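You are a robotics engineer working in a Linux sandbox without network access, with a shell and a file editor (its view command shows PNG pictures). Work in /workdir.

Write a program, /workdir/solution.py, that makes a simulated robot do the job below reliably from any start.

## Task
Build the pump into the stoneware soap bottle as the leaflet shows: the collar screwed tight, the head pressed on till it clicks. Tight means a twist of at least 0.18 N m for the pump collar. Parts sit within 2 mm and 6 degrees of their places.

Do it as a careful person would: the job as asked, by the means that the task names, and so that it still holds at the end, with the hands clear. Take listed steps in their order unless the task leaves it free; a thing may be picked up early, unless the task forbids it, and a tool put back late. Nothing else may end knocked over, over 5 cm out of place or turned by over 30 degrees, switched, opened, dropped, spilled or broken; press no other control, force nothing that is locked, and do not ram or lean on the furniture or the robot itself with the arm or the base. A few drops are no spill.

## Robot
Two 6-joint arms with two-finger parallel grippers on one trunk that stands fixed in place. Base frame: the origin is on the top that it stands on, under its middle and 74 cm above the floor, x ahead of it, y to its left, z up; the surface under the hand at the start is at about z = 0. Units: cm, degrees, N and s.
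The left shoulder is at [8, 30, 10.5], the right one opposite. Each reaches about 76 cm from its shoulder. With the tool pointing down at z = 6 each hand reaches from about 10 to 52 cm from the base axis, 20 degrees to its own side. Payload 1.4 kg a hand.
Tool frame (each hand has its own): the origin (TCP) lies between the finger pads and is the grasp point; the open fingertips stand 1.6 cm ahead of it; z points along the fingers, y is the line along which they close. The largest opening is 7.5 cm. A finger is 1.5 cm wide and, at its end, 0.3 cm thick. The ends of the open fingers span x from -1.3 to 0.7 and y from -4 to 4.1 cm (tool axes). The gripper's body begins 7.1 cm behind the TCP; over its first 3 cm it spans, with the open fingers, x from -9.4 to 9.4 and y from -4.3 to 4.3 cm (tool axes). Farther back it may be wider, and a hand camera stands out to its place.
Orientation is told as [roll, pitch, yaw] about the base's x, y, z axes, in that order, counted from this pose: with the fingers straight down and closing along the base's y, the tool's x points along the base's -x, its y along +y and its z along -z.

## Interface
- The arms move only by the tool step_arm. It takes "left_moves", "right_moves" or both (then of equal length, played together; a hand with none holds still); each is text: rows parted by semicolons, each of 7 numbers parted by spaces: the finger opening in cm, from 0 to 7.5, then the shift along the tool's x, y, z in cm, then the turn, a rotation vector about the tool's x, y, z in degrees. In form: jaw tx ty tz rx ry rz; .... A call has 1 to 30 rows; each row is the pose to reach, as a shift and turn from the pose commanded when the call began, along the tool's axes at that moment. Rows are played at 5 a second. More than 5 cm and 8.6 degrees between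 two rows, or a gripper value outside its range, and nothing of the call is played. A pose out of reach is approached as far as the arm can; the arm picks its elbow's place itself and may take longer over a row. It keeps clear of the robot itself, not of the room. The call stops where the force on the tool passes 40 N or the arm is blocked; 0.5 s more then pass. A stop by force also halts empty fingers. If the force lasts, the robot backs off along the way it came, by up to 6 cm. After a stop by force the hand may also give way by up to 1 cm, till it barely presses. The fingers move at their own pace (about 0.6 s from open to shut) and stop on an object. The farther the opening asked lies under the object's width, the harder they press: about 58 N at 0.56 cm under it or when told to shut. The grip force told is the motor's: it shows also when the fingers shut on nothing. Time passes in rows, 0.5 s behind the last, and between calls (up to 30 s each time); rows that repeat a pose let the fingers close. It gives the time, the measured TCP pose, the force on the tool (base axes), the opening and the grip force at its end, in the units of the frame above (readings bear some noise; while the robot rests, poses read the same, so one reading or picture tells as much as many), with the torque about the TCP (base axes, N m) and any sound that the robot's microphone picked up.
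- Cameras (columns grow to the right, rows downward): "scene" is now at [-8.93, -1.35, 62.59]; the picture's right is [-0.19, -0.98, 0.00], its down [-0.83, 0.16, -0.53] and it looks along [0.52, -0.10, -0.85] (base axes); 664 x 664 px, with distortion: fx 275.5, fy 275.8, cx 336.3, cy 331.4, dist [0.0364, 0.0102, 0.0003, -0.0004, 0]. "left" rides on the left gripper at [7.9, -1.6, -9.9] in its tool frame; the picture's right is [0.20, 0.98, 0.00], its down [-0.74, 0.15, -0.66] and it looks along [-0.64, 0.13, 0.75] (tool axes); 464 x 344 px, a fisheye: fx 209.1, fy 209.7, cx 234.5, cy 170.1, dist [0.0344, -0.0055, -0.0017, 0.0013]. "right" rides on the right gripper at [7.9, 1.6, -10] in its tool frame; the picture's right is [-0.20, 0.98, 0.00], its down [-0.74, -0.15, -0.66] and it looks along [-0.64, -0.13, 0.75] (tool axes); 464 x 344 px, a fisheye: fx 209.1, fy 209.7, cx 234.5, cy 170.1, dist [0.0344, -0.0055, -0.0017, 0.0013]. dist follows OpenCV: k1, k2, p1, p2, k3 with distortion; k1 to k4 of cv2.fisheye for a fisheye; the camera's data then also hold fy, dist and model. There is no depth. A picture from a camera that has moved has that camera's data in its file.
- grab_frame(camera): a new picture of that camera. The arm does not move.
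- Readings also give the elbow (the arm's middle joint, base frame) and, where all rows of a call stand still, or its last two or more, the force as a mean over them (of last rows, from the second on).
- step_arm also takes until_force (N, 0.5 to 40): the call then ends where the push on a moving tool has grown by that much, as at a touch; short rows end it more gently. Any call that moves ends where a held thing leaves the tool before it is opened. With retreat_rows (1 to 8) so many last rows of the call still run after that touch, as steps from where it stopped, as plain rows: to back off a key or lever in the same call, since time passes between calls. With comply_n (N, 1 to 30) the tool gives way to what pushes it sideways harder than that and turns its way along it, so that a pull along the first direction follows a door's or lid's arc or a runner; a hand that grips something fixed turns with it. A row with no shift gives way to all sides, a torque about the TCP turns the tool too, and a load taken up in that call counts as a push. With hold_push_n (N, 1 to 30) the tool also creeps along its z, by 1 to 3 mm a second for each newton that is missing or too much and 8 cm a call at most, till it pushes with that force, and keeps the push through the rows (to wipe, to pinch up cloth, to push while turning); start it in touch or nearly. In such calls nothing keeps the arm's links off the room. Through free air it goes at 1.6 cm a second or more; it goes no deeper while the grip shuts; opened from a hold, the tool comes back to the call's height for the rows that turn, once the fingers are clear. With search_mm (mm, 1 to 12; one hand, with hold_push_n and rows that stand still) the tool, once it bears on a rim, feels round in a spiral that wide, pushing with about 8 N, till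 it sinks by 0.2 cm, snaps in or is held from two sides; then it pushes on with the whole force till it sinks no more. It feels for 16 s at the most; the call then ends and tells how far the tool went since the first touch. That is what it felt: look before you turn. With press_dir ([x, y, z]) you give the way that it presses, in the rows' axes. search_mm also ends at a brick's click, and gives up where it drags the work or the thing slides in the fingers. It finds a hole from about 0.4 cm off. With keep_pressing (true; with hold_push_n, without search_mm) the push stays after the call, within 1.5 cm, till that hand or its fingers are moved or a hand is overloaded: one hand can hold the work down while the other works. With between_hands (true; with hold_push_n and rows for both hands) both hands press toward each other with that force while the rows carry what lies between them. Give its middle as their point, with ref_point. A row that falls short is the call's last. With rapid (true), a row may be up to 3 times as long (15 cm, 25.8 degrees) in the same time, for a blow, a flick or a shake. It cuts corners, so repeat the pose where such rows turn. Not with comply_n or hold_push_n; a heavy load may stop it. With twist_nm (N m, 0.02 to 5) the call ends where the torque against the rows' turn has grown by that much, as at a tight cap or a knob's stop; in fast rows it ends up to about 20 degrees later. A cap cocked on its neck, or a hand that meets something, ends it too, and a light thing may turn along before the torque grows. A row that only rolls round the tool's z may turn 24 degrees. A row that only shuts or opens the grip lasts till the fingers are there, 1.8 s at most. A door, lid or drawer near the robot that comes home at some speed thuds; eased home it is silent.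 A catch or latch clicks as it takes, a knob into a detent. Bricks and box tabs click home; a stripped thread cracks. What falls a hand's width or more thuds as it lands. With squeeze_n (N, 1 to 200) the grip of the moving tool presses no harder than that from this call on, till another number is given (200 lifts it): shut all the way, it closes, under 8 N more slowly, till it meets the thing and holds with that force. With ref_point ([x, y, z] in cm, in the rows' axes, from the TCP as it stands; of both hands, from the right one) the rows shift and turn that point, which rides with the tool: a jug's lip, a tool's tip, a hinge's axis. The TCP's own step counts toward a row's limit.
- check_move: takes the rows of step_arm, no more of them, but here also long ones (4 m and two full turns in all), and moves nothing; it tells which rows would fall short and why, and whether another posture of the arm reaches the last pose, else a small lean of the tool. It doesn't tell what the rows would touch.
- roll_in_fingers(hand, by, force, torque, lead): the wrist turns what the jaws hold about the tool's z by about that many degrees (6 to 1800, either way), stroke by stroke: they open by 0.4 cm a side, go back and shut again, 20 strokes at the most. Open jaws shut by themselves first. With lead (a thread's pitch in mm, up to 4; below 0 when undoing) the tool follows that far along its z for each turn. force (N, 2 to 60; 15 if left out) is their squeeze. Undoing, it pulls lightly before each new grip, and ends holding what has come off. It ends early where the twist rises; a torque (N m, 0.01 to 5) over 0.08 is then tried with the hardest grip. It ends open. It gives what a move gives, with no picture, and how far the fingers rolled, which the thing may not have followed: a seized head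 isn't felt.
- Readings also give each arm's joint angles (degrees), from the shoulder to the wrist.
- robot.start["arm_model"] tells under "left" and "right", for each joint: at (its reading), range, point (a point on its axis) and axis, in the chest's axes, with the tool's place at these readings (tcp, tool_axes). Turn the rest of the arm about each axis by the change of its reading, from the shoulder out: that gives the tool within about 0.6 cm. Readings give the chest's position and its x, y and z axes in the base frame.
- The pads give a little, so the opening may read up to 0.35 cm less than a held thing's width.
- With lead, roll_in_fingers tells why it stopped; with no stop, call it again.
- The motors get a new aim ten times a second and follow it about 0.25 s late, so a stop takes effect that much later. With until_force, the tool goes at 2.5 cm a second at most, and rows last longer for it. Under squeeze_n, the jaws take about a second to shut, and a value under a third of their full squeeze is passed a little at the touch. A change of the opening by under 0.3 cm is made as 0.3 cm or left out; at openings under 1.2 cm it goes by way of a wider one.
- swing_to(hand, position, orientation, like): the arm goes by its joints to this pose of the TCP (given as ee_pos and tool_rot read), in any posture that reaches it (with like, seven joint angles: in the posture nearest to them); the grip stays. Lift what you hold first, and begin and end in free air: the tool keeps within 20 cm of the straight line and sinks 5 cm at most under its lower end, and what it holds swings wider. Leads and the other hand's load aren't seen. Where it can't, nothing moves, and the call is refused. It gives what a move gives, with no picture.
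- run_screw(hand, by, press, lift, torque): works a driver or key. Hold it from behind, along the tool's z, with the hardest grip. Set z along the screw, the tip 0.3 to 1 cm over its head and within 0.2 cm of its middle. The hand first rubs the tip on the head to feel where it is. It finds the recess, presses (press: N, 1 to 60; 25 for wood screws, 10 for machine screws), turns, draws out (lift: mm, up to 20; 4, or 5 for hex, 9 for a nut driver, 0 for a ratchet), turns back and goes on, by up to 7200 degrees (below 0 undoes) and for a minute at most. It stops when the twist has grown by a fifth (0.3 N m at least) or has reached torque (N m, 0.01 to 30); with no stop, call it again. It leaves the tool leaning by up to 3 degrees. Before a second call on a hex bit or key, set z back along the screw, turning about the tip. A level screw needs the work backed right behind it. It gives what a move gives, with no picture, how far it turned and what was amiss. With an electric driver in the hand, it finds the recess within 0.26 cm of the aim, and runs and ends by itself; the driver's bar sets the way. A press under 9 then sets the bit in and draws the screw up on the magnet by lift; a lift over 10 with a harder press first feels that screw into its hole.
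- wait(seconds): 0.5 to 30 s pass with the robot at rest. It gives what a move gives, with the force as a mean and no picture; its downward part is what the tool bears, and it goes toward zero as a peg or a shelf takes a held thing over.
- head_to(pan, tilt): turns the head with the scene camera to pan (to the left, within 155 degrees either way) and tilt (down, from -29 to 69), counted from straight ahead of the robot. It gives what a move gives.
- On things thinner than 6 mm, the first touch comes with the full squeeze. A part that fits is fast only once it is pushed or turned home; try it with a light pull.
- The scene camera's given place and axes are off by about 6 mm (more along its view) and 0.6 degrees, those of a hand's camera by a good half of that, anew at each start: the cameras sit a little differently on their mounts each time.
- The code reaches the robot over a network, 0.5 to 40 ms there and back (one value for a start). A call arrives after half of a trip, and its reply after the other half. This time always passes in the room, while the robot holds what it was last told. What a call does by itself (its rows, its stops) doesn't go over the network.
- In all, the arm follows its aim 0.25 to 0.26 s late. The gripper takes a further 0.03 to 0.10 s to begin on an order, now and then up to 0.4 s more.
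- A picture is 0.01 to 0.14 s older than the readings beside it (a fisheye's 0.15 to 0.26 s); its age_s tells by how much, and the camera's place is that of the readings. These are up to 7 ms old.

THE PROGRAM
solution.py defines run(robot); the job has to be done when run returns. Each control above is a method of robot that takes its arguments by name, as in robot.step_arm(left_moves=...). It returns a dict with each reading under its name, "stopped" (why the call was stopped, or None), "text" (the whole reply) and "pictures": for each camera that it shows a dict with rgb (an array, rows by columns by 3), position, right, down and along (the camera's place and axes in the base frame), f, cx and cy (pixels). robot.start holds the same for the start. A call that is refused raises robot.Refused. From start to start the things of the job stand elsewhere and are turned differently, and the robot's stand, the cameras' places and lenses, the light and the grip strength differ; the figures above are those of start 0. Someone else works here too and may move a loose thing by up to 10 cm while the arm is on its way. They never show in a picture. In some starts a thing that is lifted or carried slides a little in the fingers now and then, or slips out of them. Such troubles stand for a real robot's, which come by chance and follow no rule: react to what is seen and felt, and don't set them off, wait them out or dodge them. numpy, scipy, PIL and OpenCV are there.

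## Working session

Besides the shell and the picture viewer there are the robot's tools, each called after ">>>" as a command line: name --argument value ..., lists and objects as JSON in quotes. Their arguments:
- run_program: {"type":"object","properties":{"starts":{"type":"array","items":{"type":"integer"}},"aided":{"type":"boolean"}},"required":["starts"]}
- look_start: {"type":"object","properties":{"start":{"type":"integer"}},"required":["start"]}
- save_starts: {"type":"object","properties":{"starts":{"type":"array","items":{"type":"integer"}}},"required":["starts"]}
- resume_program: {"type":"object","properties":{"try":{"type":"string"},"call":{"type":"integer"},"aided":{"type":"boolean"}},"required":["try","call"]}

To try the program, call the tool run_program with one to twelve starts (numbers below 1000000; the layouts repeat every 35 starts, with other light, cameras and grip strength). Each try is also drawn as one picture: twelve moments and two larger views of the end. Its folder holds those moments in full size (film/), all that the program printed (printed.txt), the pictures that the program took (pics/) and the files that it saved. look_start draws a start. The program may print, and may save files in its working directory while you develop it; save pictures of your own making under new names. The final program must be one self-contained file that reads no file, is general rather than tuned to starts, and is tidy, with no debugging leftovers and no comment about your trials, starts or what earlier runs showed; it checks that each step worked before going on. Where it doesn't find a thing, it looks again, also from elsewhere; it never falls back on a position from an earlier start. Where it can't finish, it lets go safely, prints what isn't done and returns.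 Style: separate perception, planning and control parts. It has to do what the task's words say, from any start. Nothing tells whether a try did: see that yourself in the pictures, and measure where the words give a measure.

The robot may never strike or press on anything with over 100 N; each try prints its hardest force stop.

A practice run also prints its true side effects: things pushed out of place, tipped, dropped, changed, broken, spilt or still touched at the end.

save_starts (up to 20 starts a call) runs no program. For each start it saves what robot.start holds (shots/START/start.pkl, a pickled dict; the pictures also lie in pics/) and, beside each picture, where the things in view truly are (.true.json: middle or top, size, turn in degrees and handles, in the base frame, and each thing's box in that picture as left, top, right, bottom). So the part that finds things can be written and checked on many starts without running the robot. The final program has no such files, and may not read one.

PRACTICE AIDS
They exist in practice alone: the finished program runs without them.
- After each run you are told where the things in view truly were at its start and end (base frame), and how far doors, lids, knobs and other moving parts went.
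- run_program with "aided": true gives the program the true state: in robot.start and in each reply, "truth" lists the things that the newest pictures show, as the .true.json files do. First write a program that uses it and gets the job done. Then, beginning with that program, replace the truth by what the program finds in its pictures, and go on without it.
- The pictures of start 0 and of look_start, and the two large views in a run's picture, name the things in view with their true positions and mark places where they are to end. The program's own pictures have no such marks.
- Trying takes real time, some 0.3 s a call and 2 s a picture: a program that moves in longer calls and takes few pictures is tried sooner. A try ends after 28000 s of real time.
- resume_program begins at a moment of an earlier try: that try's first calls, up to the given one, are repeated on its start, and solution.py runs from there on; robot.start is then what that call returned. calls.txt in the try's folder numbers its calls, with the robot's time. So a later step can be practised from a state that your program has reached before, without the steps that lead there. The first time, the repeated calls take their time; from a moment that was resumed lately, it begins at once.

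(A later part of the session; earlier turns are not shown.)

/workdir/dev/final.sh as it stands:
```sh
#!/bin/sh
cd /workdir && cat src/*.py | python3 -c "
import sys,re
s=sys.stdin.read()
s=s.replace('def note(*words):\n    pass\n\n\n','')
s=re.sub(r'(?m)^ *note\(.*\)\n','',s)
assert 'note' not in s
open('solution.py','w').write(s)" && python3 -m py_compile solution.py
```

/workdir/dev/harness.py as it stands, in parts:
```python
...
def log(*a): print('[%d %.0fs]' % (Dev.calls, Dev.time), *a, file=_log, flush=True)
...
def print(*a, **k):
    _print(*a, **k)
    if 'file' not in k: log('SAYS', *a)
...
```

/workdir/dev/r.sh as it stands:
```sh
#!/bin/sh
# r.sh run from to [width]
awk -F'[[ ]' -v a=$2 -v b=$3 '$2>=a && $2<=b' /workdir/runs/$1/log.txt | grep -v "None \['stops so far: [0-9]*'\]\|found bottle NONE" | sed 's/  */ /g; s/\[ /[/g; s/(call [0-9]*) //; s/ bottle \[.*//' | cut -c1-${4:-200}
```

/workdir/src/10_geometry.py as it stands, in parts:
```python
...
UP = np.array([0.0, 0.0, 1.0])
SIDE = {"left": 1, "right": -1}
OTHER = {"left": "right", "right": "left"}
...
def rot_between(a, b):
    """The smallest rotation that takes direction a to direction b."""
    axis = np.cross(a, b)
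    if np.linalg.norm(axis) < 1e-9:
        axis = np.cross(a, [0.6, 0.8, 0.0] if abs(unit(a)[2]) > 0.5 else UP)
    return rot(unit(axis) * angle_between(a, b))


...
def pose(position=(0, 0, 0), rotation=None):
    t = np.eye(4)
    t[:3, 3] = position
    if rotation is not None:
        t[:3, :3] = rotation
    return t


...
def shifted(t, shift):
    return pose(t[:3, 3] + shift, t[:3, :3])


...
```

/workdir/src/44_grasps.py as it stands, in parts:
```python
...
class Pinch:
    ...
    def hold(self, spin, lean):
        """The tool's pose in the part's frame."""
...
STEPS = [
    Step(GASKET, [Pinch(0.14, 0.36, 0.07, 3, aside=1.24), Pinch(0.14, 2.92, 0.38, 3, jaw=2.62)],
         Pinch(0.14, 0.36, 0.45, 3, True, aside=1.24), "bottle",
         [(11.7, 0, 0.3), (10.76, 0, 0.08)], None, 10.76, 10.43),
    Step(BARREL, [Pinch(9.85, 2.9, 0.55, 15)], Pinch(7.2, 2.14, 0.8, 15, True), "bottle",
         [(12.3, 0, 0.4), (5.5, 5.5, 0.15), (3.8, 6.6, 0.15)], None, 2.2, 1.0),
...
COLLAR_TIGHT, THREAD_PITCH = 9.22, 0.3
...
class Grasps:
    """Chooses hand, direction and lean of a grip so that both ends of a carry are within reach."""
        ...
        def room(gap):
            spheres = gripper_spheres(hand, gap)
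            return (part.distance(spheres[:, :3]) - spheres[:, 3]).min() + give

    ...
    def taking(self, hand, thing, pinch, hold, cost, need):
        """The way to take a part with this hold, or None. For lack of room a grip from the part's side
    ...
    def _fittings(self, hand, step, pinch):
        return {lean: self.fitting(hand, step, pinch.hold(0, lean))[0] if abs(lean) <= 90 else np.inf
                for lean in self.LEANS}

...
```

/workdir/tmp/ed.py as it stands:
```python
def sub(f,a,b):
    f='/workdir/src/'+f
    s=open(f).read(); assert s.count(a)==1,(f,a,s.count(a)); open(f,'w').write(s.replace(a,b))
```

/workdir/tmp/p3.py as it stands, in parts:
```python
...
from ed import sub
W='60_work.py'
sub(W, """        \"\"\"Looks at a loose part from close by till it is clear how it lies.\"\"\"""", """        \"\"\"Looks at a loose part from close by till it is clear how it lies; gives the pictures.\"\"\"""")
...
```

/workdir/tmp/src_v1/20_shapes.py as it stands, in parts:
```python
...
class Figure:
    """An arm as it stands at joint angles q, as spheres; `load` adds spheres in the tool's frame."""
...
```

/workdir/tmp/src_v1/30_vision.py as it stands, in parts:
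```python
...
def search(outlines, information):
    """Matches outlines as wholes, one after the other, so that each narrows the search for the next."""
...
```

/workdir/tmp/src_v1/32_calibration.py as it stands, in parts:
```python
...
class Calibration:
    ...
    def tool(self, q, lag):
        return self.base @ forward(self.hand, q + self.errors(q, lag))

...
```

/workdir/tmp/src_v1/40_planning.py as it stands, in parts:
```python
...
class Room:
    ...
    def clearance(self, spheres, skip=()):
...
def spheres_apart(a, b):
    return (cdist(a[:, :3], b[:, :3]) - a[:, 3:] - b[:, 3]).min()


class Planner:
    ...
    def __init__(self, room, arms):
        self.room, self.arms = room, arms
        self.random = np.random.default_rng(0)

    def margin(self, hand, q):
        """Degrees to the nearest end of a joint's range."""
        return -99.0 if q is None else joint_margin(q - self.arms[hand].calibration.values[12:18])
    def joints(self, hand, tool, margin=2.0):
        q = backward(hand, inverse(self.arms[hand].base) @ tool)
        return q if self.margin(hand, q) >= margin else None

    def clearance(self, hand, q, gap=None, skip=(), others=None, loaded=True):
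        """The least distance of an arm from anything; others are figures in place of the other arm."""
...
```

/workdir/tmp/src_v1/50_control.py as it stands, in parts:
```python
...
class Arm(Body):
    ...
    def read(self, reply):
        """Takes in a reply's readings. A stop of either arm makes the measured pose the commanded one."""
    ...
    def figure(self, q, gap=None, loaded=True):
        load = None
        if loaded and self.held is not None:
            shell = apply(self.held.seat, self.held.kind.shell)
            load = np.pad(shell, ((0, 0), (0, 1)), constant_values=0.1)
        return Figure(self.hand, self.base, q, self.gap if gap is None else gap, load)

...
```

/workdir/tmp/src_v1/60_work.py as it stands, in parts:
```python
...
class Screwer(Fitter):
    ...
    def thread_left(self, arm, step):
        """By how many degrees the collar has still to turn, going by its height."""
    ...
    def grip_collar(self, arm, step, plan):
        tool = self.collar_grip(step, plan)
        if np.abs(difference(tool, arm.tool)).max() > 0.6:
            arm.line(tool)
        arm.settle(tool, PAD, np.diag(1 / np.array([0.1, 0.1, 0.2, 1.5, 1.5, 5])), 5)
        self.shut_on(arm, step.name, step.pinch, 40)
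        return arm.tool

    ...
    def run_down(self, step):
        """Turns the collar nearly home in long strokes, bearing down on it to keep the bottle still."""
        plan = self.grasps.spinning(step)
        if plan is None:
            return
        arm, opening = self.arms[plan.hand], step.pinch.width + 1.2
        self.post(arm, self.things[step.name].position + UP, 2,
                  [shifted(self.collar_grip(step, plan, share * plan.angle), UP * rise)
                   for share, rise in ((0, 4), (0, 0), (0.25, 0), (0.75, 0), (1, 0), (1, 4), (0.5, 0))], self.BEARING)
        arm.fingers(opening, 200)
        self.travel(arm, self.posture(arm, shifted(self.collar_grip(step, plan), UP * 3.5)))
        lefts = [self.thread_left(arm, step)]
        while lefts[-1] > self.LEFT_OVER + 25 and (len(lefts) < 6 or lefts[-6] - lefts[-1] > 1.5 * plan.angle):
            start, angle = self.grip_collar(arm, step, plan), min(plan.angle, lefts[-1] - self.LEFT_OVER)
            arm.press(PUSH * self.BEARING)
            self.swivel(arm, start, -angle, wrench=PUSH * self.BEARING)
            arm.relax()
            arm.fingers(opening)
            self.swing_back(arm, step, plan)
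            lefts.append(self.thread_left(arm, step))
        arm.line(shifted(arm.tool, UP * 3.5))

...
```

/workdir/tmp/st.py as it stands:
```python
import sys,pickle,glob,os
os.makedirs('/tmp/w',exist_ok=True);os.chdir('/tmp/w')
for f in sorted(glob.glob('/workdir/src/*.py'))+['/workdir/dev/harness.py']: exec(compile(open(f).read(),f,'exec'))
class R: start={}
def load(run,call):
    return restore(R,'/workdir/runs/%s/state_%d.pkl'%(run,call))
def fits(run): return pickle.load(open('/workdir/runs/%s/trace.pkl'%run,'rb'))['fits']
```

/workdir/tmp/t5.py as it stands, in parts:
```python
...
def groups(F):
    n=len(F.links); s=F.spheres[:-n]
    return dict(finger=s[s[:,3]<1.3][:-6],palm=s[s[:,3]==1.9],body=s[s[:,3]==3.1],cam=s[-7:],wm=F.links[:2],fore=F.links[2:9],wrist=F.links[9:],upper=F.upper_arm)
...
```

```bash
cd /workdir && sh dev/r.sh 055_start1003 515 536 210; echo ...; sh dev/r.sh 055_start1003 595 625 210; echo; sh dev/r.sh 055_start2001 590 615 200
```

```text
[515 840s] measured #70 pics [193] | head 0.77/130 t0.1 err [0.01 0.09 0.02]
[515 840s] fill head 0.9935354 0.9343266
[523 850s] before grip head pad off [-0.03 -0.08 -0.04] gap 3.86 q [-60. 47. -32. 55. 11. -30.] lag [0.07 -0.06 -1.8 0.04 -0.16 0.13]
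[524 854s] gripped head pad off [0.07 -0.38 0.33] gap 2.46 q [-61. 47. -33. 55. 11. -30.] lag [0.1 -0.08 -1.05 -0. -0.15 0.13]
[532 874s] measured #71 pics [196] | bottle 0.86/104 t0.0 err [0.08 0.1 0. ] | piston 0.69/23 t1.2 err [0.15 0.1 0.02] | collar 0.76/86 t1.4 err [0.07 0.08 0.01]
[534 877s] NOTE step_arm stopped in row 7 (left hand): the held thing left the tool; the commanded pose is now the measured one ['heard: thud', 'stopped in row 7 (left hand): the held thing left the tool; the c
[534 877s] SAYS the head has slipped out of the fingers
...
[596 992s] found bottle fit 0.57 at [40.52 10.38 1. ] t0 err [-0.32 0.3 -0.2 ]
[600 999s] measured #76 pics [228, 229] | bottle 0.33/54 t0.0 err [-0.11 0.14 -0. ] | piston 0.00/7 t1.2 err [-0.04 0.13 0.02] | collar 0.00/35 t1.4 err [-0.14 0.12 -0.01] | head 0.58/121 t97.3 err [-0.08 -0.06
[604 1008s] measured #77 pics [230, 231] | bottle 0.42/56 t0.0 err [-0.17 0.09 -0. ] | piston 0.00/3 t1.2 err [-0.1 0.08 0.02] | collar 0.00/28 t1.4 err [-0.2 0.07 -0.01] | head 0.55/212 t96.8 err [-0.06 -0.16 
[610 1015s] measured #78 pics [232, 233] | bottle 0.57/57 t0.0 err [-0.2 0.03 -0. ] | piston 0.00/1 t1.2 err [-0.12 0.02 0.02] | collar 0.00/26 t1.4 err [-0.22 0.01 -0.01] | head 0.57/214 t96.9 err [-0.1 -0.1 0
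[610 1015s] before grip head pad off [0.09 -0.01 -0.04] gap 3.73 q [-1. -57. 53. 47. 36. 86.] lag [0.57 0.08 0.12 -0.17 -0.03 0.91]
[611 1020s] gripped head pad off [0.07 0. -0.05] gap 2.46 q [-1. -57. 53. 47. 36. 86.] lag [0.51 0.07 0.14 -0.25 -0.01 0.9 ]
[616 1024s] measured #79 pics [234, 235] | bottle 0.82/31 t0.0 err [-0.22 0.02 -0. ] | piston 0.00/0 t1.2 err [-0.15 0.01 0.02] | collar 0.00/0 t1.4 err [-0.25 0. -0.01] | head 0.63/254 t96.6 err [-0.01 -0.08 -
[621 1039s] measured #80 pics [237] | bottle 0.81/96 t0.0 err [-0.06 0.01 -0. ] | piston 0.72/29 t1.1 err [-0.04 0.04 0.03] | collar 0.73/114 t1.3 err [-0.1 -0. -0.01]
[623 1046s] NOTE step_arm stopped in row 25 (right hand): the held thing left the tool; the commanded pose is now the measured one ['heard: thud', 'stopped in row 25 (right hand): the held thing left the tool; 
[623 1046s] SAYS the head has slipped out of the fingers

[593 972s] measured #73 pics [196, 197] | bottle 0.80/241 t0.0 err [0.02 0.09 0. ] | piston 0.84/70 t1.2 err [0.08 0.04 0.08] | collar 0.69/260 t0.5 err [0.05 0.08 0.02]
[593 972s] stroke collar [9.26] lag [0.09 -0.9 -0.83 1.06 -0.43 0.51] TRUE collar origin [0. 0. 9.23] tilt 0 yaw 103.0
[593 972s] CHECKPOINT head 593
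[598 984s] rival head score 7.41 fit 0.75 t32 -> t21 support 0.78
[598 984s] rival head score 7.15 fit 0.80 t16 -> t17 support 0.72
[598 984s] measured #74 pics [200] | head 0.75/111 t19.8 err [0.07 -0.13 0.36]
[601 990s] rival head score 15.10 fit 0.78 t2 -> t0 support 0.76
[601 990s] rival head score 12.27 fit 0.74 t33 -> t14 support 0.63
[601 990s] measured #75 pics [200, 202] | head 0.78/245 t0.4 err [0.11 -0.07 -0.05]
[601 990s] WAY head cost 0.4 left 0 lean 38 open 3.8600000000000003 cpu 113
[605 997s] no way left 2.0 -0.74 4
[606 997s] no way left 2.0 -0.74 4
[607 997s] no way left 1.2 -0.74 4
[608 997s] no way left 0.6 -0.74 4
[608 997s] SAYS the left arm finds no way
[613 1003s] rival head score 7.52 fit 0.73 t26 -> t28 support 0.64
[613 1003s] rival head score 7.52 fit 0.76 t2 -> t0 support 0.75
[613 1003s] rival head score 6.12 fit 0.71 t34 -> t16 support 0.63
[613 1003s] measured #76 pics [209] | head 0.72/113 t0.1 err [0.08 -0.1 0.01]
```

```bash
cd /workdir && cat > tmp/cb.py <<'E'
import glob,re,numpy as np
np.set_printoptions(precision=2,suppress=True,linewidth=200)
rows=[]
for f in sorted(glob.glob('runs/0[3-5]*/log.txt')):
    seq=[]
    for l in open(f):
        if 'CHECKPOINT tighten' in l: break
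        m=re.search(r'stroke collar \[ *([-\d.]+) *\].*origin \[ *\S+ +\S+ +([\d.]+) *\] tilt \d+ yaw (\S+).*yaw (\S+)',l)
        if m: seq.append([float(x) for x in m.groups()])
    if len(seq)>3:
        s=np.array(seq); b=s[:,0]-s[:,1]
        rows.append((b[0],b[-3:].mean(),b[-1],s[0,1],s[-1,1],(s[-1,3]-s[0,3]+180)%360-180,len(s)))
r=np.array(rows); print(len(r)); print(np.percentile(r,[0,5,25,50,75,95,100],axis=0)); print(np.corrcoef(r[:,0],r[:,1])[0,1], np.std(r[:,1]),np.std(r[:,1]-r[:,0])); print(r[np.argsort(r[:,5])[:8]])
E
python3 tmp/cb.py; grep -h "stroke collar" runs/055_start2002/log.txt | sed 's/lag.*origin//; s/(call.*yaw/ b/' | cut -c1-100
```

```text
38
[[ -0.04  -0.04  -0.08  10.14   9.23 -19.    10.  ]
 [ -0.03  -0.03  -0.07  10.14   9.23  -7.    10.  ]
 [ -0.02  -0.02  -0.06  10.14   9.23  -5.    10.  ]
 [  0.    -0.01  -0.06  10.14   9.34  -3.    11.  ]
 [  0.01   0.04   0.05  10.14   9.34  -2.    11.  ]
 [  0.02   0.05   0.06  10.14   9.34  -1.    11.  ]
 [  0.03   0.06   0.06  10.14   9.34  -1.    12.  ]]
0.5719899967135428 0.031232012366980626 0.025618390641454724
[[  0.03   0.06   0.05  10.14   9.23 -19.    11.  ]
 [ -0.02  -0.01  -0.06  10.14   9.34  -7.    10.  ]
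 [ -0.02  -0.02  -0.06  10.14   9.34  -7.    11.  ]
 [  0.02  -0.01  -0.06  10.14   9.34  -6.    11.  ]
 [ -0.01  -0.02  -0.08  10.14   9.34  -6.    11.  ]
 [ -0.03  -0.03  -0.06  10.14   9.34  -6.    11.  ]
 [  0.     0.04   0.05  10.14   9.23  -6.    10.  ]
 [  0.    -0.01  -0.06  10.14   9.34  -5.    10.  ]]
[328 514s] stroke collar [10.17]  [ 0.    0.   10.14] tilt 0 yaw -133.0  b -3.0
[338 534s] stroke collar [10.08]  [ 0.    0.   10.04] tilt 0 yaw 108.0  b -3.0
[349 555s] stroke collar [9.98]  [0.   0.   9.93] tilt 0 yaw -12.0  b -4.0
[359 574s] stroke collar [9.89]  [0.   0.   9.84] tilt 0 yaw -131.0  b -4.0
[368 592s] stroke collar [9.79]  [0.   0.   9.73] tilt 0 yaw 109.0  b -4.0
[377 610s] stroke collar [9.68]  [0.   0.   9.64] tilt 0 yaw -10.0  b -5.0
[387 629s] stroke collar [9.59]  [0.   0.   9.54] tilt 0 yaw -130.0  b -5.0
[396 647s] stroke collar [9.48]  [0.   0.   9.43] tilt 0 yaw 110.0  b -5.0
[406 666s] stroke collar [9.39]  [0.   0.   9.34] tilt 0 yaw -9.0  b -5.0
[417 687s] stroke collar [9.3]  [0.   0.   9.23] tilt 0 yaw -129.0  b -6.0
[426 699s] stroke collar [9.28]  [0.   0.   9.23] tilt 0 yaw -155.0  b -22.0
[448 735s] stroke collar [9.24]  [0.   0.   9.23] tilt 0 yaw -155.0  b -22.0
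[485 778s] stroke collar [9.23]  [0.   0.   9.23] tilt 0 yaw -163.0  b -22.0
```

```bash
cd /workdir && sed -n 75,200p src/44_grasps.py; sed -n 60,125p src/40_planning.py; sh dev/r.sh 055_start2001 613 630 200
```

```text
    SPINS, LEANS = np.arange(0, 360, 15), np.arange(-120, 121, 7.5)

    def __init__(self, planner):
        self.planner, self.room, self.arms = planner, planner.room, planner.arms

    def strain(self, hand, tools, gap, skip=(), need=0.35):
        """How awkward the worst of these poses is; infinite if one can't be taken."""
        postures = [self.planner.joints(hand, tool, 3) for tool in tools]
        if any(q is None for q in postures):
            return np.inf
        worst = 0
        for q in postures:
            room = self.planner.clearance(hand, q, gap, skip, others=(), loaded=False)
            if room < need:
                return np.inf
            worst = max(worst, max(0, 12 - self.planner.margin(hand, q)) / 6 + max(0, -42 - q[2]) / 8
                        + 4 * max(0, need + 0.35 - room) + self.planner.crowding(hand, q))
        return worst

    @staticmethod
    def fits(hand, kind, pinch, hold):
        """Whether the fingers can shut on a part without meeting it anywhere else."""
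        part, give = Thing(kind, inverse(hold)), 0.22 * bool(pinch.aside)

        def room(gap):
            spheres = gripper_spheres(hand, gap)
            return (part.distance(spheres[:, :3]) - spheres[:, 3]).min() + give

        return apply(part.pose, pinch.point)[2] < 1.55 and room(pinch.width) > -0.06 and room(pinch.width + 1.2) > 0.25

    def taking(self, hand, thing, pinch, hold, cost, need):
        """The way to take a part with this hold, or None. For lack of room a grip from the part's side
        may be a shallower one, and a grip from its end may be off the middle of the pads."""
        endwise = abs(hold[2, 2])
        shifts = [(0, 0, 0)]
        if endwise < 0.5:
            shifts += [(0, 0, -0.22)]
        elif endwise > 0.85 and need < 0.1:
            shifts += [(0.38, 0, 0), (-0.38, 0, 0)]
        ways = (self._taking(hand, thing, pinch, hold @ pose(shift), cost + any(shift), need) for shift in shifts)
        return next(filter(None, ways), None)

    def _taking(self, hand, thing, pinch, hold, cost, need):
        tool = thing.pose @ hold
        if (tool[2, 2] > -0.4 or self.planner.joints(hand, tool, 3) is None
                or not self.fits(hand, thing.kind, pinch, hold)):
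            return None
        shut = gripper_spheres(hand, pinch.width - 0.3)
        if (self.room.things["bottle"].distance(apply(tool, shut[:, :3]) - 0.3 * UP) < shut[:, 3]).any():
            return None  # the fingers could catch the bottle's neck along with the part
        top = apply(thing.pose, thing.kind.shell)[:, 2].max()
        rise = max(2.2, top - apply(tool, PAD_CORNERS)[:, 2].min() + 1.2)
        cost += abs(tool[2, 1]) * 4 + angle_between(tool[:3, 2], -UP) / 90
        for spare, narrow in ((1.3, 0), (0.8, 1.0)):
            opening = pinch.width + spare
            spheres = gripper_spheres(hand, opening)
            if (thing.distance(apply(shifted(tool, UP * 0.25 * rise), spheres[:, :3])) - spheres[:, 3]).min() < 0.1:
                continue
            descent = [shifted(tool, UP * rise * share) for share in (0, 0.4, 1)]
            strain = self.strain(hand, descent, opening, [thing], need)
            for hover in rise + np.arange(0, 5, 1.5) if strain < np.inf else ():
                if self.strain(hand, [shifted(tool, UP * hover)], opening, need=0.5) < np.inf:
                    return Way(cost + strain + narrow, hand, pinch, hold, opening, hover)
        return None

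    def fitting(self, hand, step, hold):
        """The least strain of bringing a part held thus into the bottle, and the part's turn for it."""
        foot = self.room.things["bottle"].position
        heights = step.release + 0.7, step.gates[0][0] + 1.5
        return min((self.strain(hand, [pose(foot + UP * z, rot_z(spin)) @ hold for z in heights],
                                step.pinch.width + 1, [self.room.things[step.name]]), spin)
                   for spin in self.SPINS - heading(-hold[:3, 1]) + 90)

    def _fittings(self, hand, step, pinch):
        return {lean: self.fitting(hand, step, pinch.hold(0, lean))[0] if abs(lean) <= 90 else np.inf
                for lean in self.LEANS}

    def way(self, step, thing):
        """The best way to take a loose part, with less room to spare if it has to be; or None.
        Either end of a lying spring may count as its top."""
        lies = [thing.pose]
        if thing.kind is SPRING and abs(thing.axis[2]) < 0.5:
            lies.append(thing.pose @ pose(2 * SPRING.middle, rot_x(180)))
        for need, detour in ((0.35, np.inf), (0.08, np.inf), (0.35, 20), (-0.15, 20)):
            options = []
            for lie in lies:
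                thing.pose = lie
                options.append((self._way(step, thing, need, detour), lie))
            way, thing.pose = min(options, key=lambda option: option[0].cost if option[0] else np.inf)
            if way:
                return way
        return None

    def _way(self, step, thing, need, detour):
        """Straight into the bottle if it can be, else by a handover, or at the cost of a detour by another spot."""
        best = None
        for pinch in step.pinches:
            for hand in SIDE:
                for (lean, strain), spin in itertools.product(self._fittings(hand, step, pinch).items(), self.SPINS):
                    way = strain < np.inf and self.taking(hand, thing, pinch, pinch.hold(spin, lean), strain, need)
                    if way and (best is None or way.cost < best.cost):
                        best = way
            if best and best.cost < 5.5:
                return best
        others = [(step.spare, 3), *[(pinch, 6) for pinch in step.pinches], *[(SPOUT_PINCH, 5)] * (step.kind is HEAD)]
        spares = [self.taking(hand, thing, pinch, pinch.hold(spin, lean), cost, need)
                  for hand, (pinch, cost), lean, spin in itertools.product(SIDE, others, self.LEANS, self.SPINS)]
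        for way in sorted(filter(None, spares), key=lambda way: way.cost)[:12]:
            if best and best.cost < way.cost:
                break
            plan = self.handover(step, way.hand, way.pinch, way.hold)
            further = plan.cost if plan else detour
            if way.cost + further < (best.cost if best else np.inf):
                best = way._replace(cost=way.cost + further)
                if further < 2.5:
                    break
        return best

    def handover(self, step, giver, grip, hold):
        """How the other hand can take a part over in the air, by its other end or its other wall; or None."""
        pinches = [pinch for pinch in (step.pinch, step.spare) if pinch is not grip or pinch.aside]
        return next(filter(None, (self._handover(step, giver, grip, hold, pinch) for pinch in pinches)), None)

    def _handover(self, step, giver, grip, hold, pinch):
        taker = OTHER[giver]
        return -99.0 if q is None else joint_margin(q - self.arms[hand].calibration.values[12:18])

    def joints(self, hand, tool, margin=2.0):
        q = backward(hand, inverse(self.arms[hand].base) @ tool)
        return q if self.margin(hand, q) >= margin else None

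    def clearance(self, hand, q, gap=None, skip=(), others=None, loaded=True):
        """The least distance of an arm from anything; others are figures in place of the other arm."""
        arm = self.arms[hand]
        figure = arm.figure(q, gap, loaded)
        least = min(self.room.clearance(figure.spheres, (arm.held, *skip)),
                    spheres_apart(figure.spheres[:-len(figure.links)], figure.upper_arm[:-1]))
        for other in [self.arms[OTHER[hand]].standing] if others is None else others:
            if least > 0:
                least = min(least, spheres_apart(figure.spheres, np.vstack([other.spheres, other.upper_arm])) - 0.8)
        return least

    def crowding(self, hand, q):
        """A cost for coming near anything with more than the fingertips."""
        arm = self.arms[hand]
        spheres = Figure(hand, arm.base, q, 3).spheres
        return max(0, 1.8 - self.room.clearance(spheres[spheres[:, 3] > 0.7], [arm.held]))

    def route(self, hand, goal, need=2.0):
        """Joint angles to pass on the way to goal, or None. Near its ends a route may be as tight as they are."""
        start = self.arms[hand].angles

        def lowest(q):
            spheres = self.arms[hand].figure(q).spheres
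            return (spheres[:, 2] - spheres[:, 3]).min()

        ends = np.array([start, goal])
        tight = np.array([min(self.clearance(hand, end), need) - 0.25 for end in ends])
        low = np.array([lowest(end) - 0.5 for end in ends])

        def roomy(q):
            away = sweep(q - ends)
            return (lowest(q) >= min(3.2 * need, *(low + 0.12 * away))
                    and self.clearance(hand, q) >= min(need, *(tight + 0.06 * away)))

        def open_way(a, b):
            shares = np.linspace(0, 1, int(sweep(b - a) / 2.0) + 3)[1:-1]
            return all(roomy(a + share * (b - a)) for share in self.random.permutation(shares))

        if open_way(start, goal):
            return [goal]
        trees = [[start]], [[goal]]
        for attempt in range(400):
            share = np.clip(self.random.uniform(-0.3, 1.3), 0, 1)
            scatter = self.random.uniform(0.2, 1) * min(28, 7 + attempt / 5)
            via = start + (goal - start) * share + scatter * (self.random.normal(size=6) - [0, 0.8, 0.8, 0, 0, 0])
            if self.margin(hand, via) < 3 or via[2] < STRETCHED or not roomy(via):
                continue
            ways = []
            for tree in trees:
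                near = [tree[0], *sorted(tree[1:], key=lambda way: np.abs(way[-1] - via).sum())[:2]]
                way = next((way + [via] for way in near if open_way(way[-1], via)), None)
                if way:
                    tree.append(way)
                    ways.append(way)
            if len(ways) == 2:
                return ways[0][1:] + ways[1][-2::-1]
        return None

    def _posture_looking(self, hand, eye, target):
        """A random posture with the camera at eye and the target in the free part of its picture."""
[613 1003s] rival head score 7.52 fit 0.73 t26 -> t28 support 0.64
[613 1003s] rival head score 7.52 fit 0.76 t2 -> t0 support 0.75
[613 1003s] rival head score 6.12 fit 0.71 t34 -> t16 support 0.63
[613 1003s] measured #76 pics [209] | head 0.72/113 t0.1 err [0.08 -0.1 0.01]
[616 1010s] rival head score 13.15 fit 0.73 t1 -> t0 support 0.72
[616 1010s] rival head score 12.36 fit 0.71 t26 -> t21 support 0.57
[616 1010s] measured #77 pics [209, 211] | head 0.73/249 t0.2 err [0.08 -0.02 -0.02]
[616 1010s] WAY head cost 0.4 right 0 lean 38 open 3.8600000000000003 cpu 119
[620 1018s] measured #78 pics [213] | head 0.74/133 t0.0 err [0.11 0.02 0. ]
[620 1018s] fill head 0.952134 0.89294034
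[623 1022s] before grip head pad off [0. -0.08 0.01] gap 3.89 q [38. -32. 61. 39. -29. 47.] lag [0.01 0.05 0.15 -0.24 -0.71 0.53]
[624 1025s] gripped head pad off [0.06 -0.17 0.01] gap 2.48 q [38. -32. 61. 39. -29. 47.] lag [0.22 0.03 0.15 -0.18 -0.71 0.52]
[630 1038s] measured #79 pics [215] | bottle 0.88/93 t0.0 err [0.14 0.27 -0. ] | piston 0.50/25 t1.1 err [0.17 0.27 0.07] | collar 0.57/91 t0.5 err [0.16 0.26 0.03]
```

```bash
cd /workdir && sed -n 125,179p src/40_planning.py; cat > tmp/t1.py <<'E'
exec(open('/workdir/tmp/st.py').read())
np.set_printoptions(precision=2,suppress=True,linewidth=200)
job=load('055_start2001',593); w=job.worker; P=w.planner; step=STEPS[-1]; thing=job.room.things['head']
print(thing.pose)
for h in SIDE: print(h,P.rest(h),job.arms[h].figure(P.rest(h)).tool[:3,3])
thing.pose=pose(thing.position,rot_between(thing.axis,UP)@thing.pose[:3,:3])
res=[]
for hand in SIDE:
  rest=job.arms[OTHER[hand]].figure(P.rest(OTHER[hand]))
  for (lean, strain), spin in itertools.product(w.grasps._fittings(hand, step, step.pinch).items(), Grasps.SPINS):
    way = strain < np.inf and w.grasps.taking(hand, thing, step.pinch, step.pinch.hold(spin, lean), strain, 0.35)
    if way:
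        q=P.joints(hand,shifted(thing.pose@way.hold,UP*way.rise),-2)
        res.append((round(way.cost,2),hand,lean,spin,round(P.clearance(hand,q,way.opening,others=[rest]),2),round(P.clearance(hand,q,way.opening,others=()),2)))
for r in sorted(res)[:12]: print(r)
E
python3 tmp/t1.py
```

```text
        """A random posture with the camera at eye and the target in the free part of its picture."""
        mount = self.arms[hand].calibration.mount
        ray = mount[:3, :3] @ rot_y(self.random.uniform(-28, 28)) @ rot_x(self.random.uniform(8, 28)) @ UP
        sight = unit(target - eye)
        turn = rot(sight * self.random.uniform(-180, 180)) @ rot_between(ray, sight)
        return self.joints(hand, pose(eye - turn @ mount[:3, 3], turn), 4)

    def lookouts(self, hand, target, distances, elevations, need=1.5, count=25, tries=1500, avoid=None):
        """Up to count postures, each with its camera's place, that look at a target. They keep
        clear of the other arm: as it stands, or else in all the figures given."""
        found = []
        for _ in range(tries):
            way = rot_z(self.random.uniform(-180, 180)) @ rot_y(-self.random.uniform(*elevations))
            eye = target + way[:, 0] * self.random.uniform(*distances)
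            q = self._posture_looking(hand, eye, target)
            if q is not None and q[2] > STRETCHED and self.clearance(hand, q, others=avoid) >= need:
                found.append((q, eye))
                if len(found) == count:
                    break
        return found

    def view(self, hand, q, points, screens=()):
        """Which points the camera of a hand in this posture would show."""
        figure = self.arms[hand].figure(q)
        camera = figure.tool @ self.arms[hand].calibration.mount
        rays = unit(apply(inverse(camera), points))
        seen = (np.abs(rays[:, 1]) < 0.66) & (rays[:, 2] > 0.55)
        for screen in (figure, *screens):
            seen &= ~screen.hides(camera[:3, 3], points)
        return seen

    def post(self, hand, mouth, tall, figures, berth):
        """A posture from which a hand watches, from the side, how the other one (in these figures)
        brings a part that tall to the mouth; or None. If it can, it keeps berth away from that one."""
        worker = self.arms[OTHER[hand]]
        ring = mouth + np.array([rot_z(turn)[:, 0] * 0.9 + UP * z for turn in range(0, 360, 45)
                                 for z in (-0.5, 0, 0.6, 0.6 * tall)])
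        own = unit(((figures[-1].tool @ worker.calibration.mount)[:3, 3] - mouth) * [1, 1, 0])

        def worth(spot):
            q, eye = spot
            sight, spheres = unit(eye - mouth), self.arms[hand].figure(q).spheres
            apart = min(spheres_apart(spheres, figure.spheres) for figure in figures)
            return ((0.2 + abs(np.cross(own, sight)[2])) * (1 - sight[2] ** 2) / max(11, np.linalg.norm(eye - mouth))
                    * self.view(hand, q, ring, figures[-1:]).mean() ** 3 * min(1, apart / berth) ** 4
                    / (1 + sweep(q - self.arms[hand].angles) / 400))

        target = mouth + UP * tall / 4
        spots = self.lookouts(hand, target, (9 + tall / 2, 15 + tall / 2), (10, 45), 2.2, 30, 2500, figures)
        spots += self.lookouts(hand, target, (15, 26), (10, 60), 2.2, 31 - len(spots), 1500, figures)
        return max(spots, key=worth)[0] if spots else None

    @staticmethod
    def rest(hand):
        return backward(hand, pose([27, 31 * SIDE[hand], 19], tool_axes(-12 * SIDE[hand], 22)))
[[  0.89   0.46  -0.06  24.  ]
 [ -0.46   0.89   0.02 -23.74]
 [  0.06   0.01   1.     1.24]
 [  0.     0.     0.     1.  ]]
left [  4.38 -21.5   17.    73.31  -6.06  15.24] [27.21 30.76 19.42]
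right [ -4.38 -21.5   17.    73.31   6.06 -15.24] [ 26.73 -32.09  19.36]
(np.float64(0.42), 'left', np.float64(37.5), np.int64(315), np.float64(0.01), np.float64(1.64))
(np.float64(0.42), 'left', np.float64(37.5), np.int64(330), np.float64(-0.33), np.float64(1.64))
(np.float64(0.42), 'left', np.float64(37.5), np.int64(345), np.float64(-0.54), np.float64(1.64))
(np.float64(0.42), 'right', np.float64(37.5), np.int64(0), np.float64(1.64), np.float64(1.64))
(np.float64(0.42), 'right', np.float64(37.5), np.int64(15), np.float64(1.64), np.float64(1.64))
(np.float64(0.42), 'right', np.float64(37.5), np.int64(330), np.float64(1.64), np.float64(1.64))
(np.float64(0.42), 'right', np.float64(37.5), np.int64(345), np.float64(1.64), np.float64(1.64))
(np.float64(0.5), 'left', np.float64(45.0), np.int64(315), np.float64(1.63), np.float64(1.63))
(np.float64(0.5), 'left', np.float64(45.0), np.int64(330), np.float64(1.63), np.float64(1.63))
(np.float64(0.5), 'right', np.float64(45.0), np.int64(0), np.float64(1.63), np.float64(1.63))
(np.float64(0.5), 'right', np.float64(45.0), np.int64(345), np.float64(1.63), np.float64(1.63))
(np.float64(0.56), 'left', np.float64(30.0), np.int64(315), np.float64(-2.63), np.float64(1.63))
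```

```bash
cd /workdir && cat > tmp/e2.py <<'E'
import sys; sys.path.insert(0,'tmp')
from ed import sub
sub('40_planning.py','''        self.random = np.random.default_rng(0)

    def margin''','''        self.random = np.random.default_rng(0)
        self.parked = {hand: arm.figure(self.rest(hand), 7.5) for hand, arm in arms.items()}

    def margin''')
sub('40_planning.py','''        """A cost for coming near anything with more than the fingertips."""
        arm = self.arms[hand]
        spheres = Figure(hand, arm.base, q, 3).spheres
        return max(0, 1.8 - self.room.clearance(spheres[spheres[:, 3] > 0.7], [arm.held]))
''','''        """A cost for coming near anything with more than the fingertips, or near where the other arm parks."""
        arm = self.arms[hand]
        spheres = Figure(hand, arm.base, q, 3).spheres
        return (max(0, 1.8 - self.room.clearance(spheres[spheres[:, 3] > 0.7], [arm.held]))
                + 2 * max(0, 5 - spheres_apart(spheres, self.parked[OTHER[hand]].spheres)))
''')
sub('60_work.py','''        lefts = [self.thread_left(arm, step)]
        while lefts[-1] > self.LEFT_OVER + 25 and (len(lefts) < 6 or lefts[-6] - lefts[-1] > 1.5 * plan.angle):
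            start, angle = self.grip_collar(arm, step, plan), min(plan.angle, lefts[-1] - self.LEFT_OVER)
''','''        left = counted = min(self.thread_left(arm, step), (step.seat - COLLAR_TIGHT) / THREAD_PITCH * 360)
        while left > self.LEFT_OVER + 25:
            start, angle = self.grip_collar(arm, step, plan), min(plan.angle, left - self.LEFT_OVER)
''')
sub('60_work.py','''            lefts.append(self.thread_left(arm, step))
''','''            counted -= angle
            left = min(counted, self.thread_left(arm, step))
''')
E
python3 tmp/e2.py; sed -i 's/^job=load.*/&\nP.parked={h:a.figure(P.rest(h),7.5) for h,a in P.arms.items()}/' tmp/t1.py; python3 tmp/t1.py | tail -12; sed -n 200,312p src/44_grasps.py
```

```text
(np.float64(0.42), 'right', np.float64(37.5), np.int64(0), np.float64(1.64), np.float64(1.64))
(np.float64(0.42), 'right', np.float64(37.5), np.int64(15), np.float64(1.64), np.float64(1.64))
(np.float64(0.42), 'right', np.float64(37.5), np.int64(330), np.float64(1.64), np.float64(1.64))
(np.float64(0.42), 'right', np.float64(37.5), np.int64(345), np.float64(1.64), np.float64(1.64))
(np.float64(0.5), 'right', np.float64(45.0), np.int64(0), np.float64(1.63), np.float64(1.63))
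(np.float64(0.5), 'right', np.float64(45.0), np.int64(345), np.float64(1.63), np.float64(1.63))
(np.float64(0.58), 'right', np.float64(52.5), np.int64(0), np.float64(1.63), np.float64(1.63))
(np.float64(0.58), 'right', np.float64(52.5), np.int64(345), np.float64(1.63), np.float64(1.63))
(np.float64(0.61), 'right', np.float64(45.0), np.int64(330), np.float64(1.63), np.float64(1.63))
(np.float64(1.24), 'right', np.float64(45.0), np.int64(15), np.float64(1.09), np.float64(1.09))
(np.float64(1.45), 'right', np.float64(30.0), np.int64(0), np.float64(1.63), np.float64(1.63))
(np.float64(1.45), 'right', np.float64(30.0), np.int64(15), np.float64(1.63), np.float64(1.63))
        taker = OTHER[giver]
        fittings = dict.fromkeys(self.LEANS, 0) if pinch is step.spare else self._fittings(taker, step, pinch)

        def gripper(hand, tool, gap):
            spheres = gripper_spheres(hand, gap)
            return np.column_stack([apply(tool, spheres[:, :3]), 1.25 * spheres[:, 3]])

        giving, options = np.vstack([gripper(giver, hold, grip.width + gap) for gap in (0, 0.8)]), []
        for lean, spin in itertools.product(self.LEANS, self.SPINS):
            new = pinch.hold(spin, lean)
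            if fittings[lean] < np.inf and self.fits(taker, step.kind, pinch, new):
                apart = min(spheres_apart(giving, gripper(taker, new, pinch.width + gap)) for gap in (0, 1.2))
                if apart > 0.15 and spheres_apart(giving, gripper(taker, backed(new, 4), pinch.width + 1.2)) > 1.1:
                    options.append((fittings[lean] + 6 * max(0, 0.55 - apart), new))
        options, best, random = sorted(options, key=lambda option: option[0])[:40], None, self.planner.random
        held = [self.room.things[step.name]]
        for _ in range(2500 if options else 0):
            axes = tool_axes(random.uniform(0, 360), random.uniform(0, 100)) @ rot_z(random.uniform(0, 360))
            tool = pose(random.uniform([20, -14, 10], [40, 14, 24]), axes)
            if self.planner.joints(giver, tool, 8) is None:
                continue
            place, giving = tool @ inverse(hold), None
            for cost, new in (options[i] for i in random.permutation(len(options))[:12]):
                cost += tool[2, 3] / 25
                if best and cost > best.cost or self.planner.joints(taker, place @ new, 8) is None:
                    continue
                giving = self.strain(giver, [tool, backed(tool, 4)], grip.width, held, 3) if giving is None else giving
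                cost += giving + self.strain(taker, [place @ new, backed(place @ new, 4)], pinch.width + 1, held, 3)
                if cost < (best.cost if best else np.inf) and self._arms_apart({giver: tool, taker: place @ new}):
                    best = Handover(cost, pinch, new, place)
            if best and best.cost < options[0][0] + 0.9:
                break
        return best

    def _arms_apart(self, tools):
        a, b = (self.arms[hand].figure(self.planner.joints(hand, tool)) for hand, tool in tools.items())
        return min(spheres_apart(a.links, b.spheres), spheres_apart(b.links, a.spheres)) > 2.5

    def setting_down(self, hand, thing):
        """The tool's pose that has a held part on a free spot of the board, upright if it can stand."""
        random, best = self.planner.random, (np.inf, None)
        for attempt in range(600):
            lie = rot_y(90) @ rot_z(random.uniform(0, 360)) if thing.kind is BARREL or attempt > 300 else np.eye(3)
            spot = apply(self.room.board.pose, random.uniform(-1, 1, 3) * [9, 15, 0])
            at = pose(spot, rot_z(random.uniform(0, 360)) @ lie)
            tool = at @ inverse(thing.seat)
            points = np.vstack([apply(at, thing.kind.shell), apply(tool, PAD_CORNERS)])
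            lift = UP * (BOARD_TOP + 0.1 - points[:, 2].min())
            if min(other.distance(points + lift).min() for other in self.room.obstacles([thing])) > 3:
                descent = [shifted(tool, lift + UP * z) for z in (0, 4)]
                cost = self.strain(hand, descent, self.arms[hand].gap + 1, [thing], 0.3)
                best = min(best, (cost, shifted(tool, lift)), key=lambda option: option[0])
            if best[0] < 1.5 + attempt / 60:
                break
        return best[1]

    def _collar_grips(self, hand, step, lean):
        """For each direction from which a hand can grip the collar: the strain and the joint angles."""
        collar, table = self.room.things[step.name], {}
        height = apply(inverse(self.room.things["bottle"].pose), collar.position)[2]
        for spin in self.SPINS:
            tool = pose(collar.position) @ step.pinch.hold(spin, lean)
            low = shifted(tool, UP * (COLLAR_TIGHT - height))
            strain = self.strain(hand, [low, backed(tool, 4)], step.pinch.width + 1.3, need=0.3)
            if strain < np.inf:
                table[spin] = strain, self.planner.joints(hand, tool, -5)
        return table

    def _strokes(self, hand, step, lean, longest):
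        table = self._collar_grips(hand, step, lean)
        for spin, (worst, here) in table.items():
            for angle in range(15, longest + 1, 15):
                strain, there = table.get((spin - angle) % 360, (np.inf, here + 99))
                if np.abs(there - here).max() > 40:
                    break
                worst, here = max(worst, strain), there
                yield Strokes(worst + 2 * longest / angle, hand, lean, spin, angle)

    def spinning(self, step):
        """The best way to run the collar down from above, in long strokes; or None."""
        plans = [plan for hand in SIDE for lean in self.LEANS[abs(self.LEANS) < 50]
                 for plan in self._strokes(hand, step, lean, 120)]
        return min(plans, key=lambda plan: plan.cost + abs(plan.lean) / 15, default=None)

    def tightening(self, step):
        """Short strokes for one hand, and the pose in which the other holds the bottle against them; or None."""
        foot, collar = self.room.things["bottle"].position, self.room.things[step.name].position
        best = np.inf, None
        for hand, holder in OTHER.items():
            holds = []
            for height, lean, spin in itertools.product((5.5, 7.0), np.arange(-85, 86, 10), self.SPINS):
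                axes = tool_axes(spin, lean)
                tool = pose(foot + UP * height - axes @ PAD, axes)
                strain = self.strain(holder, [tool, backed(tool, 5)], 7.5, need=0.45)
                if strain < np.inf:
                    spheres = self.arms[holder].figure(self.planner.joints(holder, tool), 7.0).spheres
                    holds.append((strain, tool, spheres[spheres[:, 3] > 0.3]))
            holds.sort(key=lambda hold: hold[0])
            plans = [plan for lean in np.arange(-80, 81, 10) for plan in self._strokes(hand, step, lean, 30)]
            for plan in sorted(plans):
                if not holds or plan.cost + holds[0][0] > best[0]:
                    break
                tools = [pose(collar) @ step.pinch.hold(plan.spin - turn, plan.lean) for turn in (0, plan.angle)]
                swept = np.vstack([self.arms[hand].figure(self.planner.joints(hand, tool, -5), 5).spheres
                                   for tool in (*tools, *[backed(tool, 4) for tool in tools])])
                for strain, tool, spheres in holds:
                    if plan.cost + strain > best[0]:
                        break
                    apart = spheres_apart(swept, spheres)
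                    cost = plan.cost + strain + 2 * max(0, 2.2 - apart)
                    if apart > 1.2 and cost < best[0]:
                        best = cost, (plan, tool)
        return best[1]
```

```bash
cd /workdir && cat > tmp/t2.py <<'E'
exec(open('/workdir/tmp/st.py').read())
import re
np.set_printoptions(precision=2,suppress=True,linewidth=200)
best={}
for f in sorted(glob.glob('/workdir/runs/0[2-5]*/log.txt')):
    m=re.search(r'CHECKPOINT gasket (\d+)',open(f).read()); run=f.split('/')[-2]
    if m and os.path.exists('/workdir/runs/%s/state_%s.pkl'%(run,m[1])): best[int(re.search(r'start(\d+)',run)[1])%35]=(run,int(m[1]))
if sys.argv[1]=='0': print(len(best),[s for s in range(35) if s not in best])
for s in sorted(best)[int(sys.argv[1])::2]:
    try: job=load(*best[s])
    except Exception as e: print(s,'load',repr(e)[:60]); continue
    w=job.worker; P=w.planner
    near={h:a.figure(P.rest(h),7.5) for h,a in P.arms.items()}
    out=[]
    for step in STEPS:
        thing=job.room.things.get(step.name)
        if thing is None: continue
        P.parked=near; way=w.grasps.way(step,thing)
        if way is None: out.append(step.name+':NONE'); continue
        q=P.joints(way.hand,shifted(thing.pose@way.hold,UP*way.rise),-2)
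        ap=spheres_apart(P.arms[way.hand].figure(q,way.opening).spheres,near[OTHER[way.hand]].spheres)
        out.append('%s:%s%.1f%s%s'%(step.name[:3],way.hand[0],way.cost,'' if way.pinch in step.pinches else 'H','' if ap>6 else '(ap %.1f)'%ap))
    print(s,*out,flush=True)
E
(OMP_NUM_THREADS=1 timeout 560 python3 tmp/t2.py 0 > tmp/o0 2>&1 & OMP_NUM_THREADS=1 timeout 560 python3 tmp/t2.py 1 > tmp/o1 2>&1; wait); cat tmp/o0 tmp/o1 | sort -n
```

```text
0 gas:l0.3 bar:l0.7 bal:l0.3 spr:l0.8 pis:l0.4 col:r0.6 hea:r0.9
1 gas:r0.2 bar:l0.6 bal:l0.2 spr:l0.2 pis:r0.3 col:r0.2 hea:l0.2
2 gas:l0.3 bar:l0.3 bal:l0.3 spr:l0.4 pis:r0.3 col:l4.6H hea:r0.4
3 gas:r0.2 bar:l0.1 bal:r0.2 spr:r0.5 pis:r0.2 col:r0.3 hea:l4.4H
4 gas:l0.3 bar:r3.2 bal:r0.3 spr:l0.3 pis:r0.4 col:r0.3 hea:r0.6
5 gas:l0.2 bar:r0.3 bal:l0.2 spr:l0.3 pis:l0.3 col:l0.3 hea:l0.4
6 gas:l0.3 bar:r0.3 bal:l0.3 spr:l0.8 pis:l0.4 col:l0.4 hea:r0.5
7 gas:l0.2 bar:l0.7 bal:l0.3 spr:l0.2 pis:l0.4 col:l0.4 hea:l1.3
8 gas:r0.2 bar:l0.7 bal:l0.3(ap 5.2) spr:l0.4 pis:r0.3 col:l0.3 hea:r0.3
9 gas:r0.2 bar:r0.4 bal:l0.3(ap 5.3) spr:r0.3 pis:r0.3 col:r0.2 hea:r0.4
10 gas:r0.2 bar:r1.0 bal:r0.2 spr:r0.2 pis:r0.4 col:r0.3 hea:r0.2
11 gas:r0.2 bar:l1.9 bal:r0.3 spr:r0.3 pis:r0.3 col:r0.3 hea:r1.0
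12 gas:r0.2 bar:r4.6H bal:r0.2 spr:l0.2 pis:r2.6 col:r0.2 hea:r0.2
13 gas:l0.2 bar:l0.4 bal:l0.3 spr:l1.3 pis:l0.2 col:l0.2 hea:r0.3
14 gas:l0.2 bar:r8.0H bal:l0.3 spr:l0.3 pis:l0.3 col:l0.7 hea:l0.2
15 gas:l0.3 bar:r0.1 bal:l0.3 spr:l1.4 pis:l0.4 col:l0.3(ap 5.5) hea:l0.5
16 gas:r0.3 bar:l2.0 bal:r0.3 spr:r0.4 pis:r0.4 col:r0.4 hea:l8.3H
17 gas:l0.3 bar:r0.6 bal:l0.3 spr:l0.2 pis:l0.3 col:r0.3 hea:l1.2
18 gas:r0.2 bar:r0.3 bal:r0.2 spr:r0.3 pis:r0.2 col:r0.3 hea:r1.3
19 gas:l0.2 bar:r0.8 bal:l0.2 spr:l4.3 pis:l0.3 col:l0.2 head:NONE
20 gas:l0.2 bar:l0.3 bal:l0.3 spr:l0.2 pis:l0.3 col:r0.7 hea:r0.8
21 gas:r0.2 bar:r1.7 bal:l0.3(ap 5.6) spr:l0.3 pis:r0.3 col:r0.2 hea:r0.0
22 gas:l0.2 bar:l0.2 bal:l0.2 spr:r1.0 pis:l0.2 col:r0.3 hea:r3.9H
23 gas:l0.2 bar:r0.8 bal:l0.3 spr:l0.4 pis:l0.2 col:r0.7 hea:r0.5
24 gas:l0.2 bar:r4.3H bal:l0.3 spr:l0.4 pis:l0.3 col:r0.4 hea:r1.2
25 gas:l0.3 bar:r0.6 bal:l0.3 spr:l0.3 pis:l0.3 col:l0.5 hea:r0.8
26 gas:l0.3 bar:l0.8 bal:l0.3 spr:r0.7 pis:l0.3 col:l0.3 hea:l0.3
27 gas:r0.2 bar:r0.5 bal:r0.2 spr:r0.5 pis:r0.4 col:r0.2 hea:r0.1
28 gas:l0.2 bar:l4.0H bal:l0.3 spr:l0.4 pis:l0.3 col:l0.4 hea:r0.5
29 gas:l0.3 bar:l2.2 bal:l0.3 spr:l0.3 pis:r0.3 col:l0.3 hea:r0.3
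30 gas:r0.3 bar:r0.8 bal:r0.3 spr:r0.4 pis:r0.5 col:l0.7 hea:r0.5
31 gas:r0.2 bar:r3.1(ap 5.2) bal:r0.3 spr:l0.3 pis:r0.4 col:r0.3 hea:r3.6H
32 gas:r0.2 bar:l0.6 bal:r0.2 spr:r0.4 pis:l0.5 col:r0.3 hea:r1.0
33 gas:l0.2 bar:l0.3 bal:l0.3 spr:l0.3 pis:r0.6 col:r0.5 hea:r4.6
34 gas:l0.3 bar:l1.5 bal:l0.3 spr:l0.3 pis:r0.2 col:r0.3 hea:r1.4
35 []
```

```bash
cd /workdir && for f in runs/*/log.txt; do n=$(echo $f | sed 's/.*start//; s/[^0-9].*//'); if [ $((n % 35)) = 19 ]; then echo $f; grep "WAY head\|SAYS\|CHECKPOINT head" $f | cut -c1-130; fi; done | tail -22
```

```text
[207 406s] SAYS the fingers did not get hold of the gasket
[230 450s] SAYS the fingers did not get hold of the gasket
[230 450s] SAYS the gasket could not be fitted
[235 461s] SAYS Not done: gasket, barrel, ball, spring, piston, collar, head
runs/022_start19/log.txt
runs/024_start54/log.txt
[181 318s] SAYS no hand can get at the spring
[465 801s] CHECKPOINT head 465
[473 822s] WAY head cost 1.8 left 0 lean 23 open 3.8600000000000003 cpu 116
[524 899s] SAYS The pump is built.
runs/043_start229/log.txt
[504 777s] CHECKPOINT head 504
[514 805s] WAY head cost 7.2 left spout lean 8 open 1.94 cpu 105
[605 930s] SAYS The pump is built.
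runs/047_start474/log.txt
[523 815s] CHECKPOINT head 523
[531 833s] WAY head cost 1.6 left 0 lean 30 open 3.8600000000000003 cpu 96
[593 922s] SAYS The pump is built.
runs/055_start474/log.txt
[536 840s] CHECKPOINT head 536
[544 861s] WAY head cost 2.3 left 0 lean 30 open 3.8600000000000003 cpu 115
[607 951s] SAYS The pump is built.
```

```bash
cd /workdir && sh dev/final.sh && awk 'length>120' solution.py | head; python3 -m pyflakes solution.py 2>/dev/null | head; wc -l solution.py; cp solution.py tmp/final_v2.py
```

```text
3219 solution.py
```

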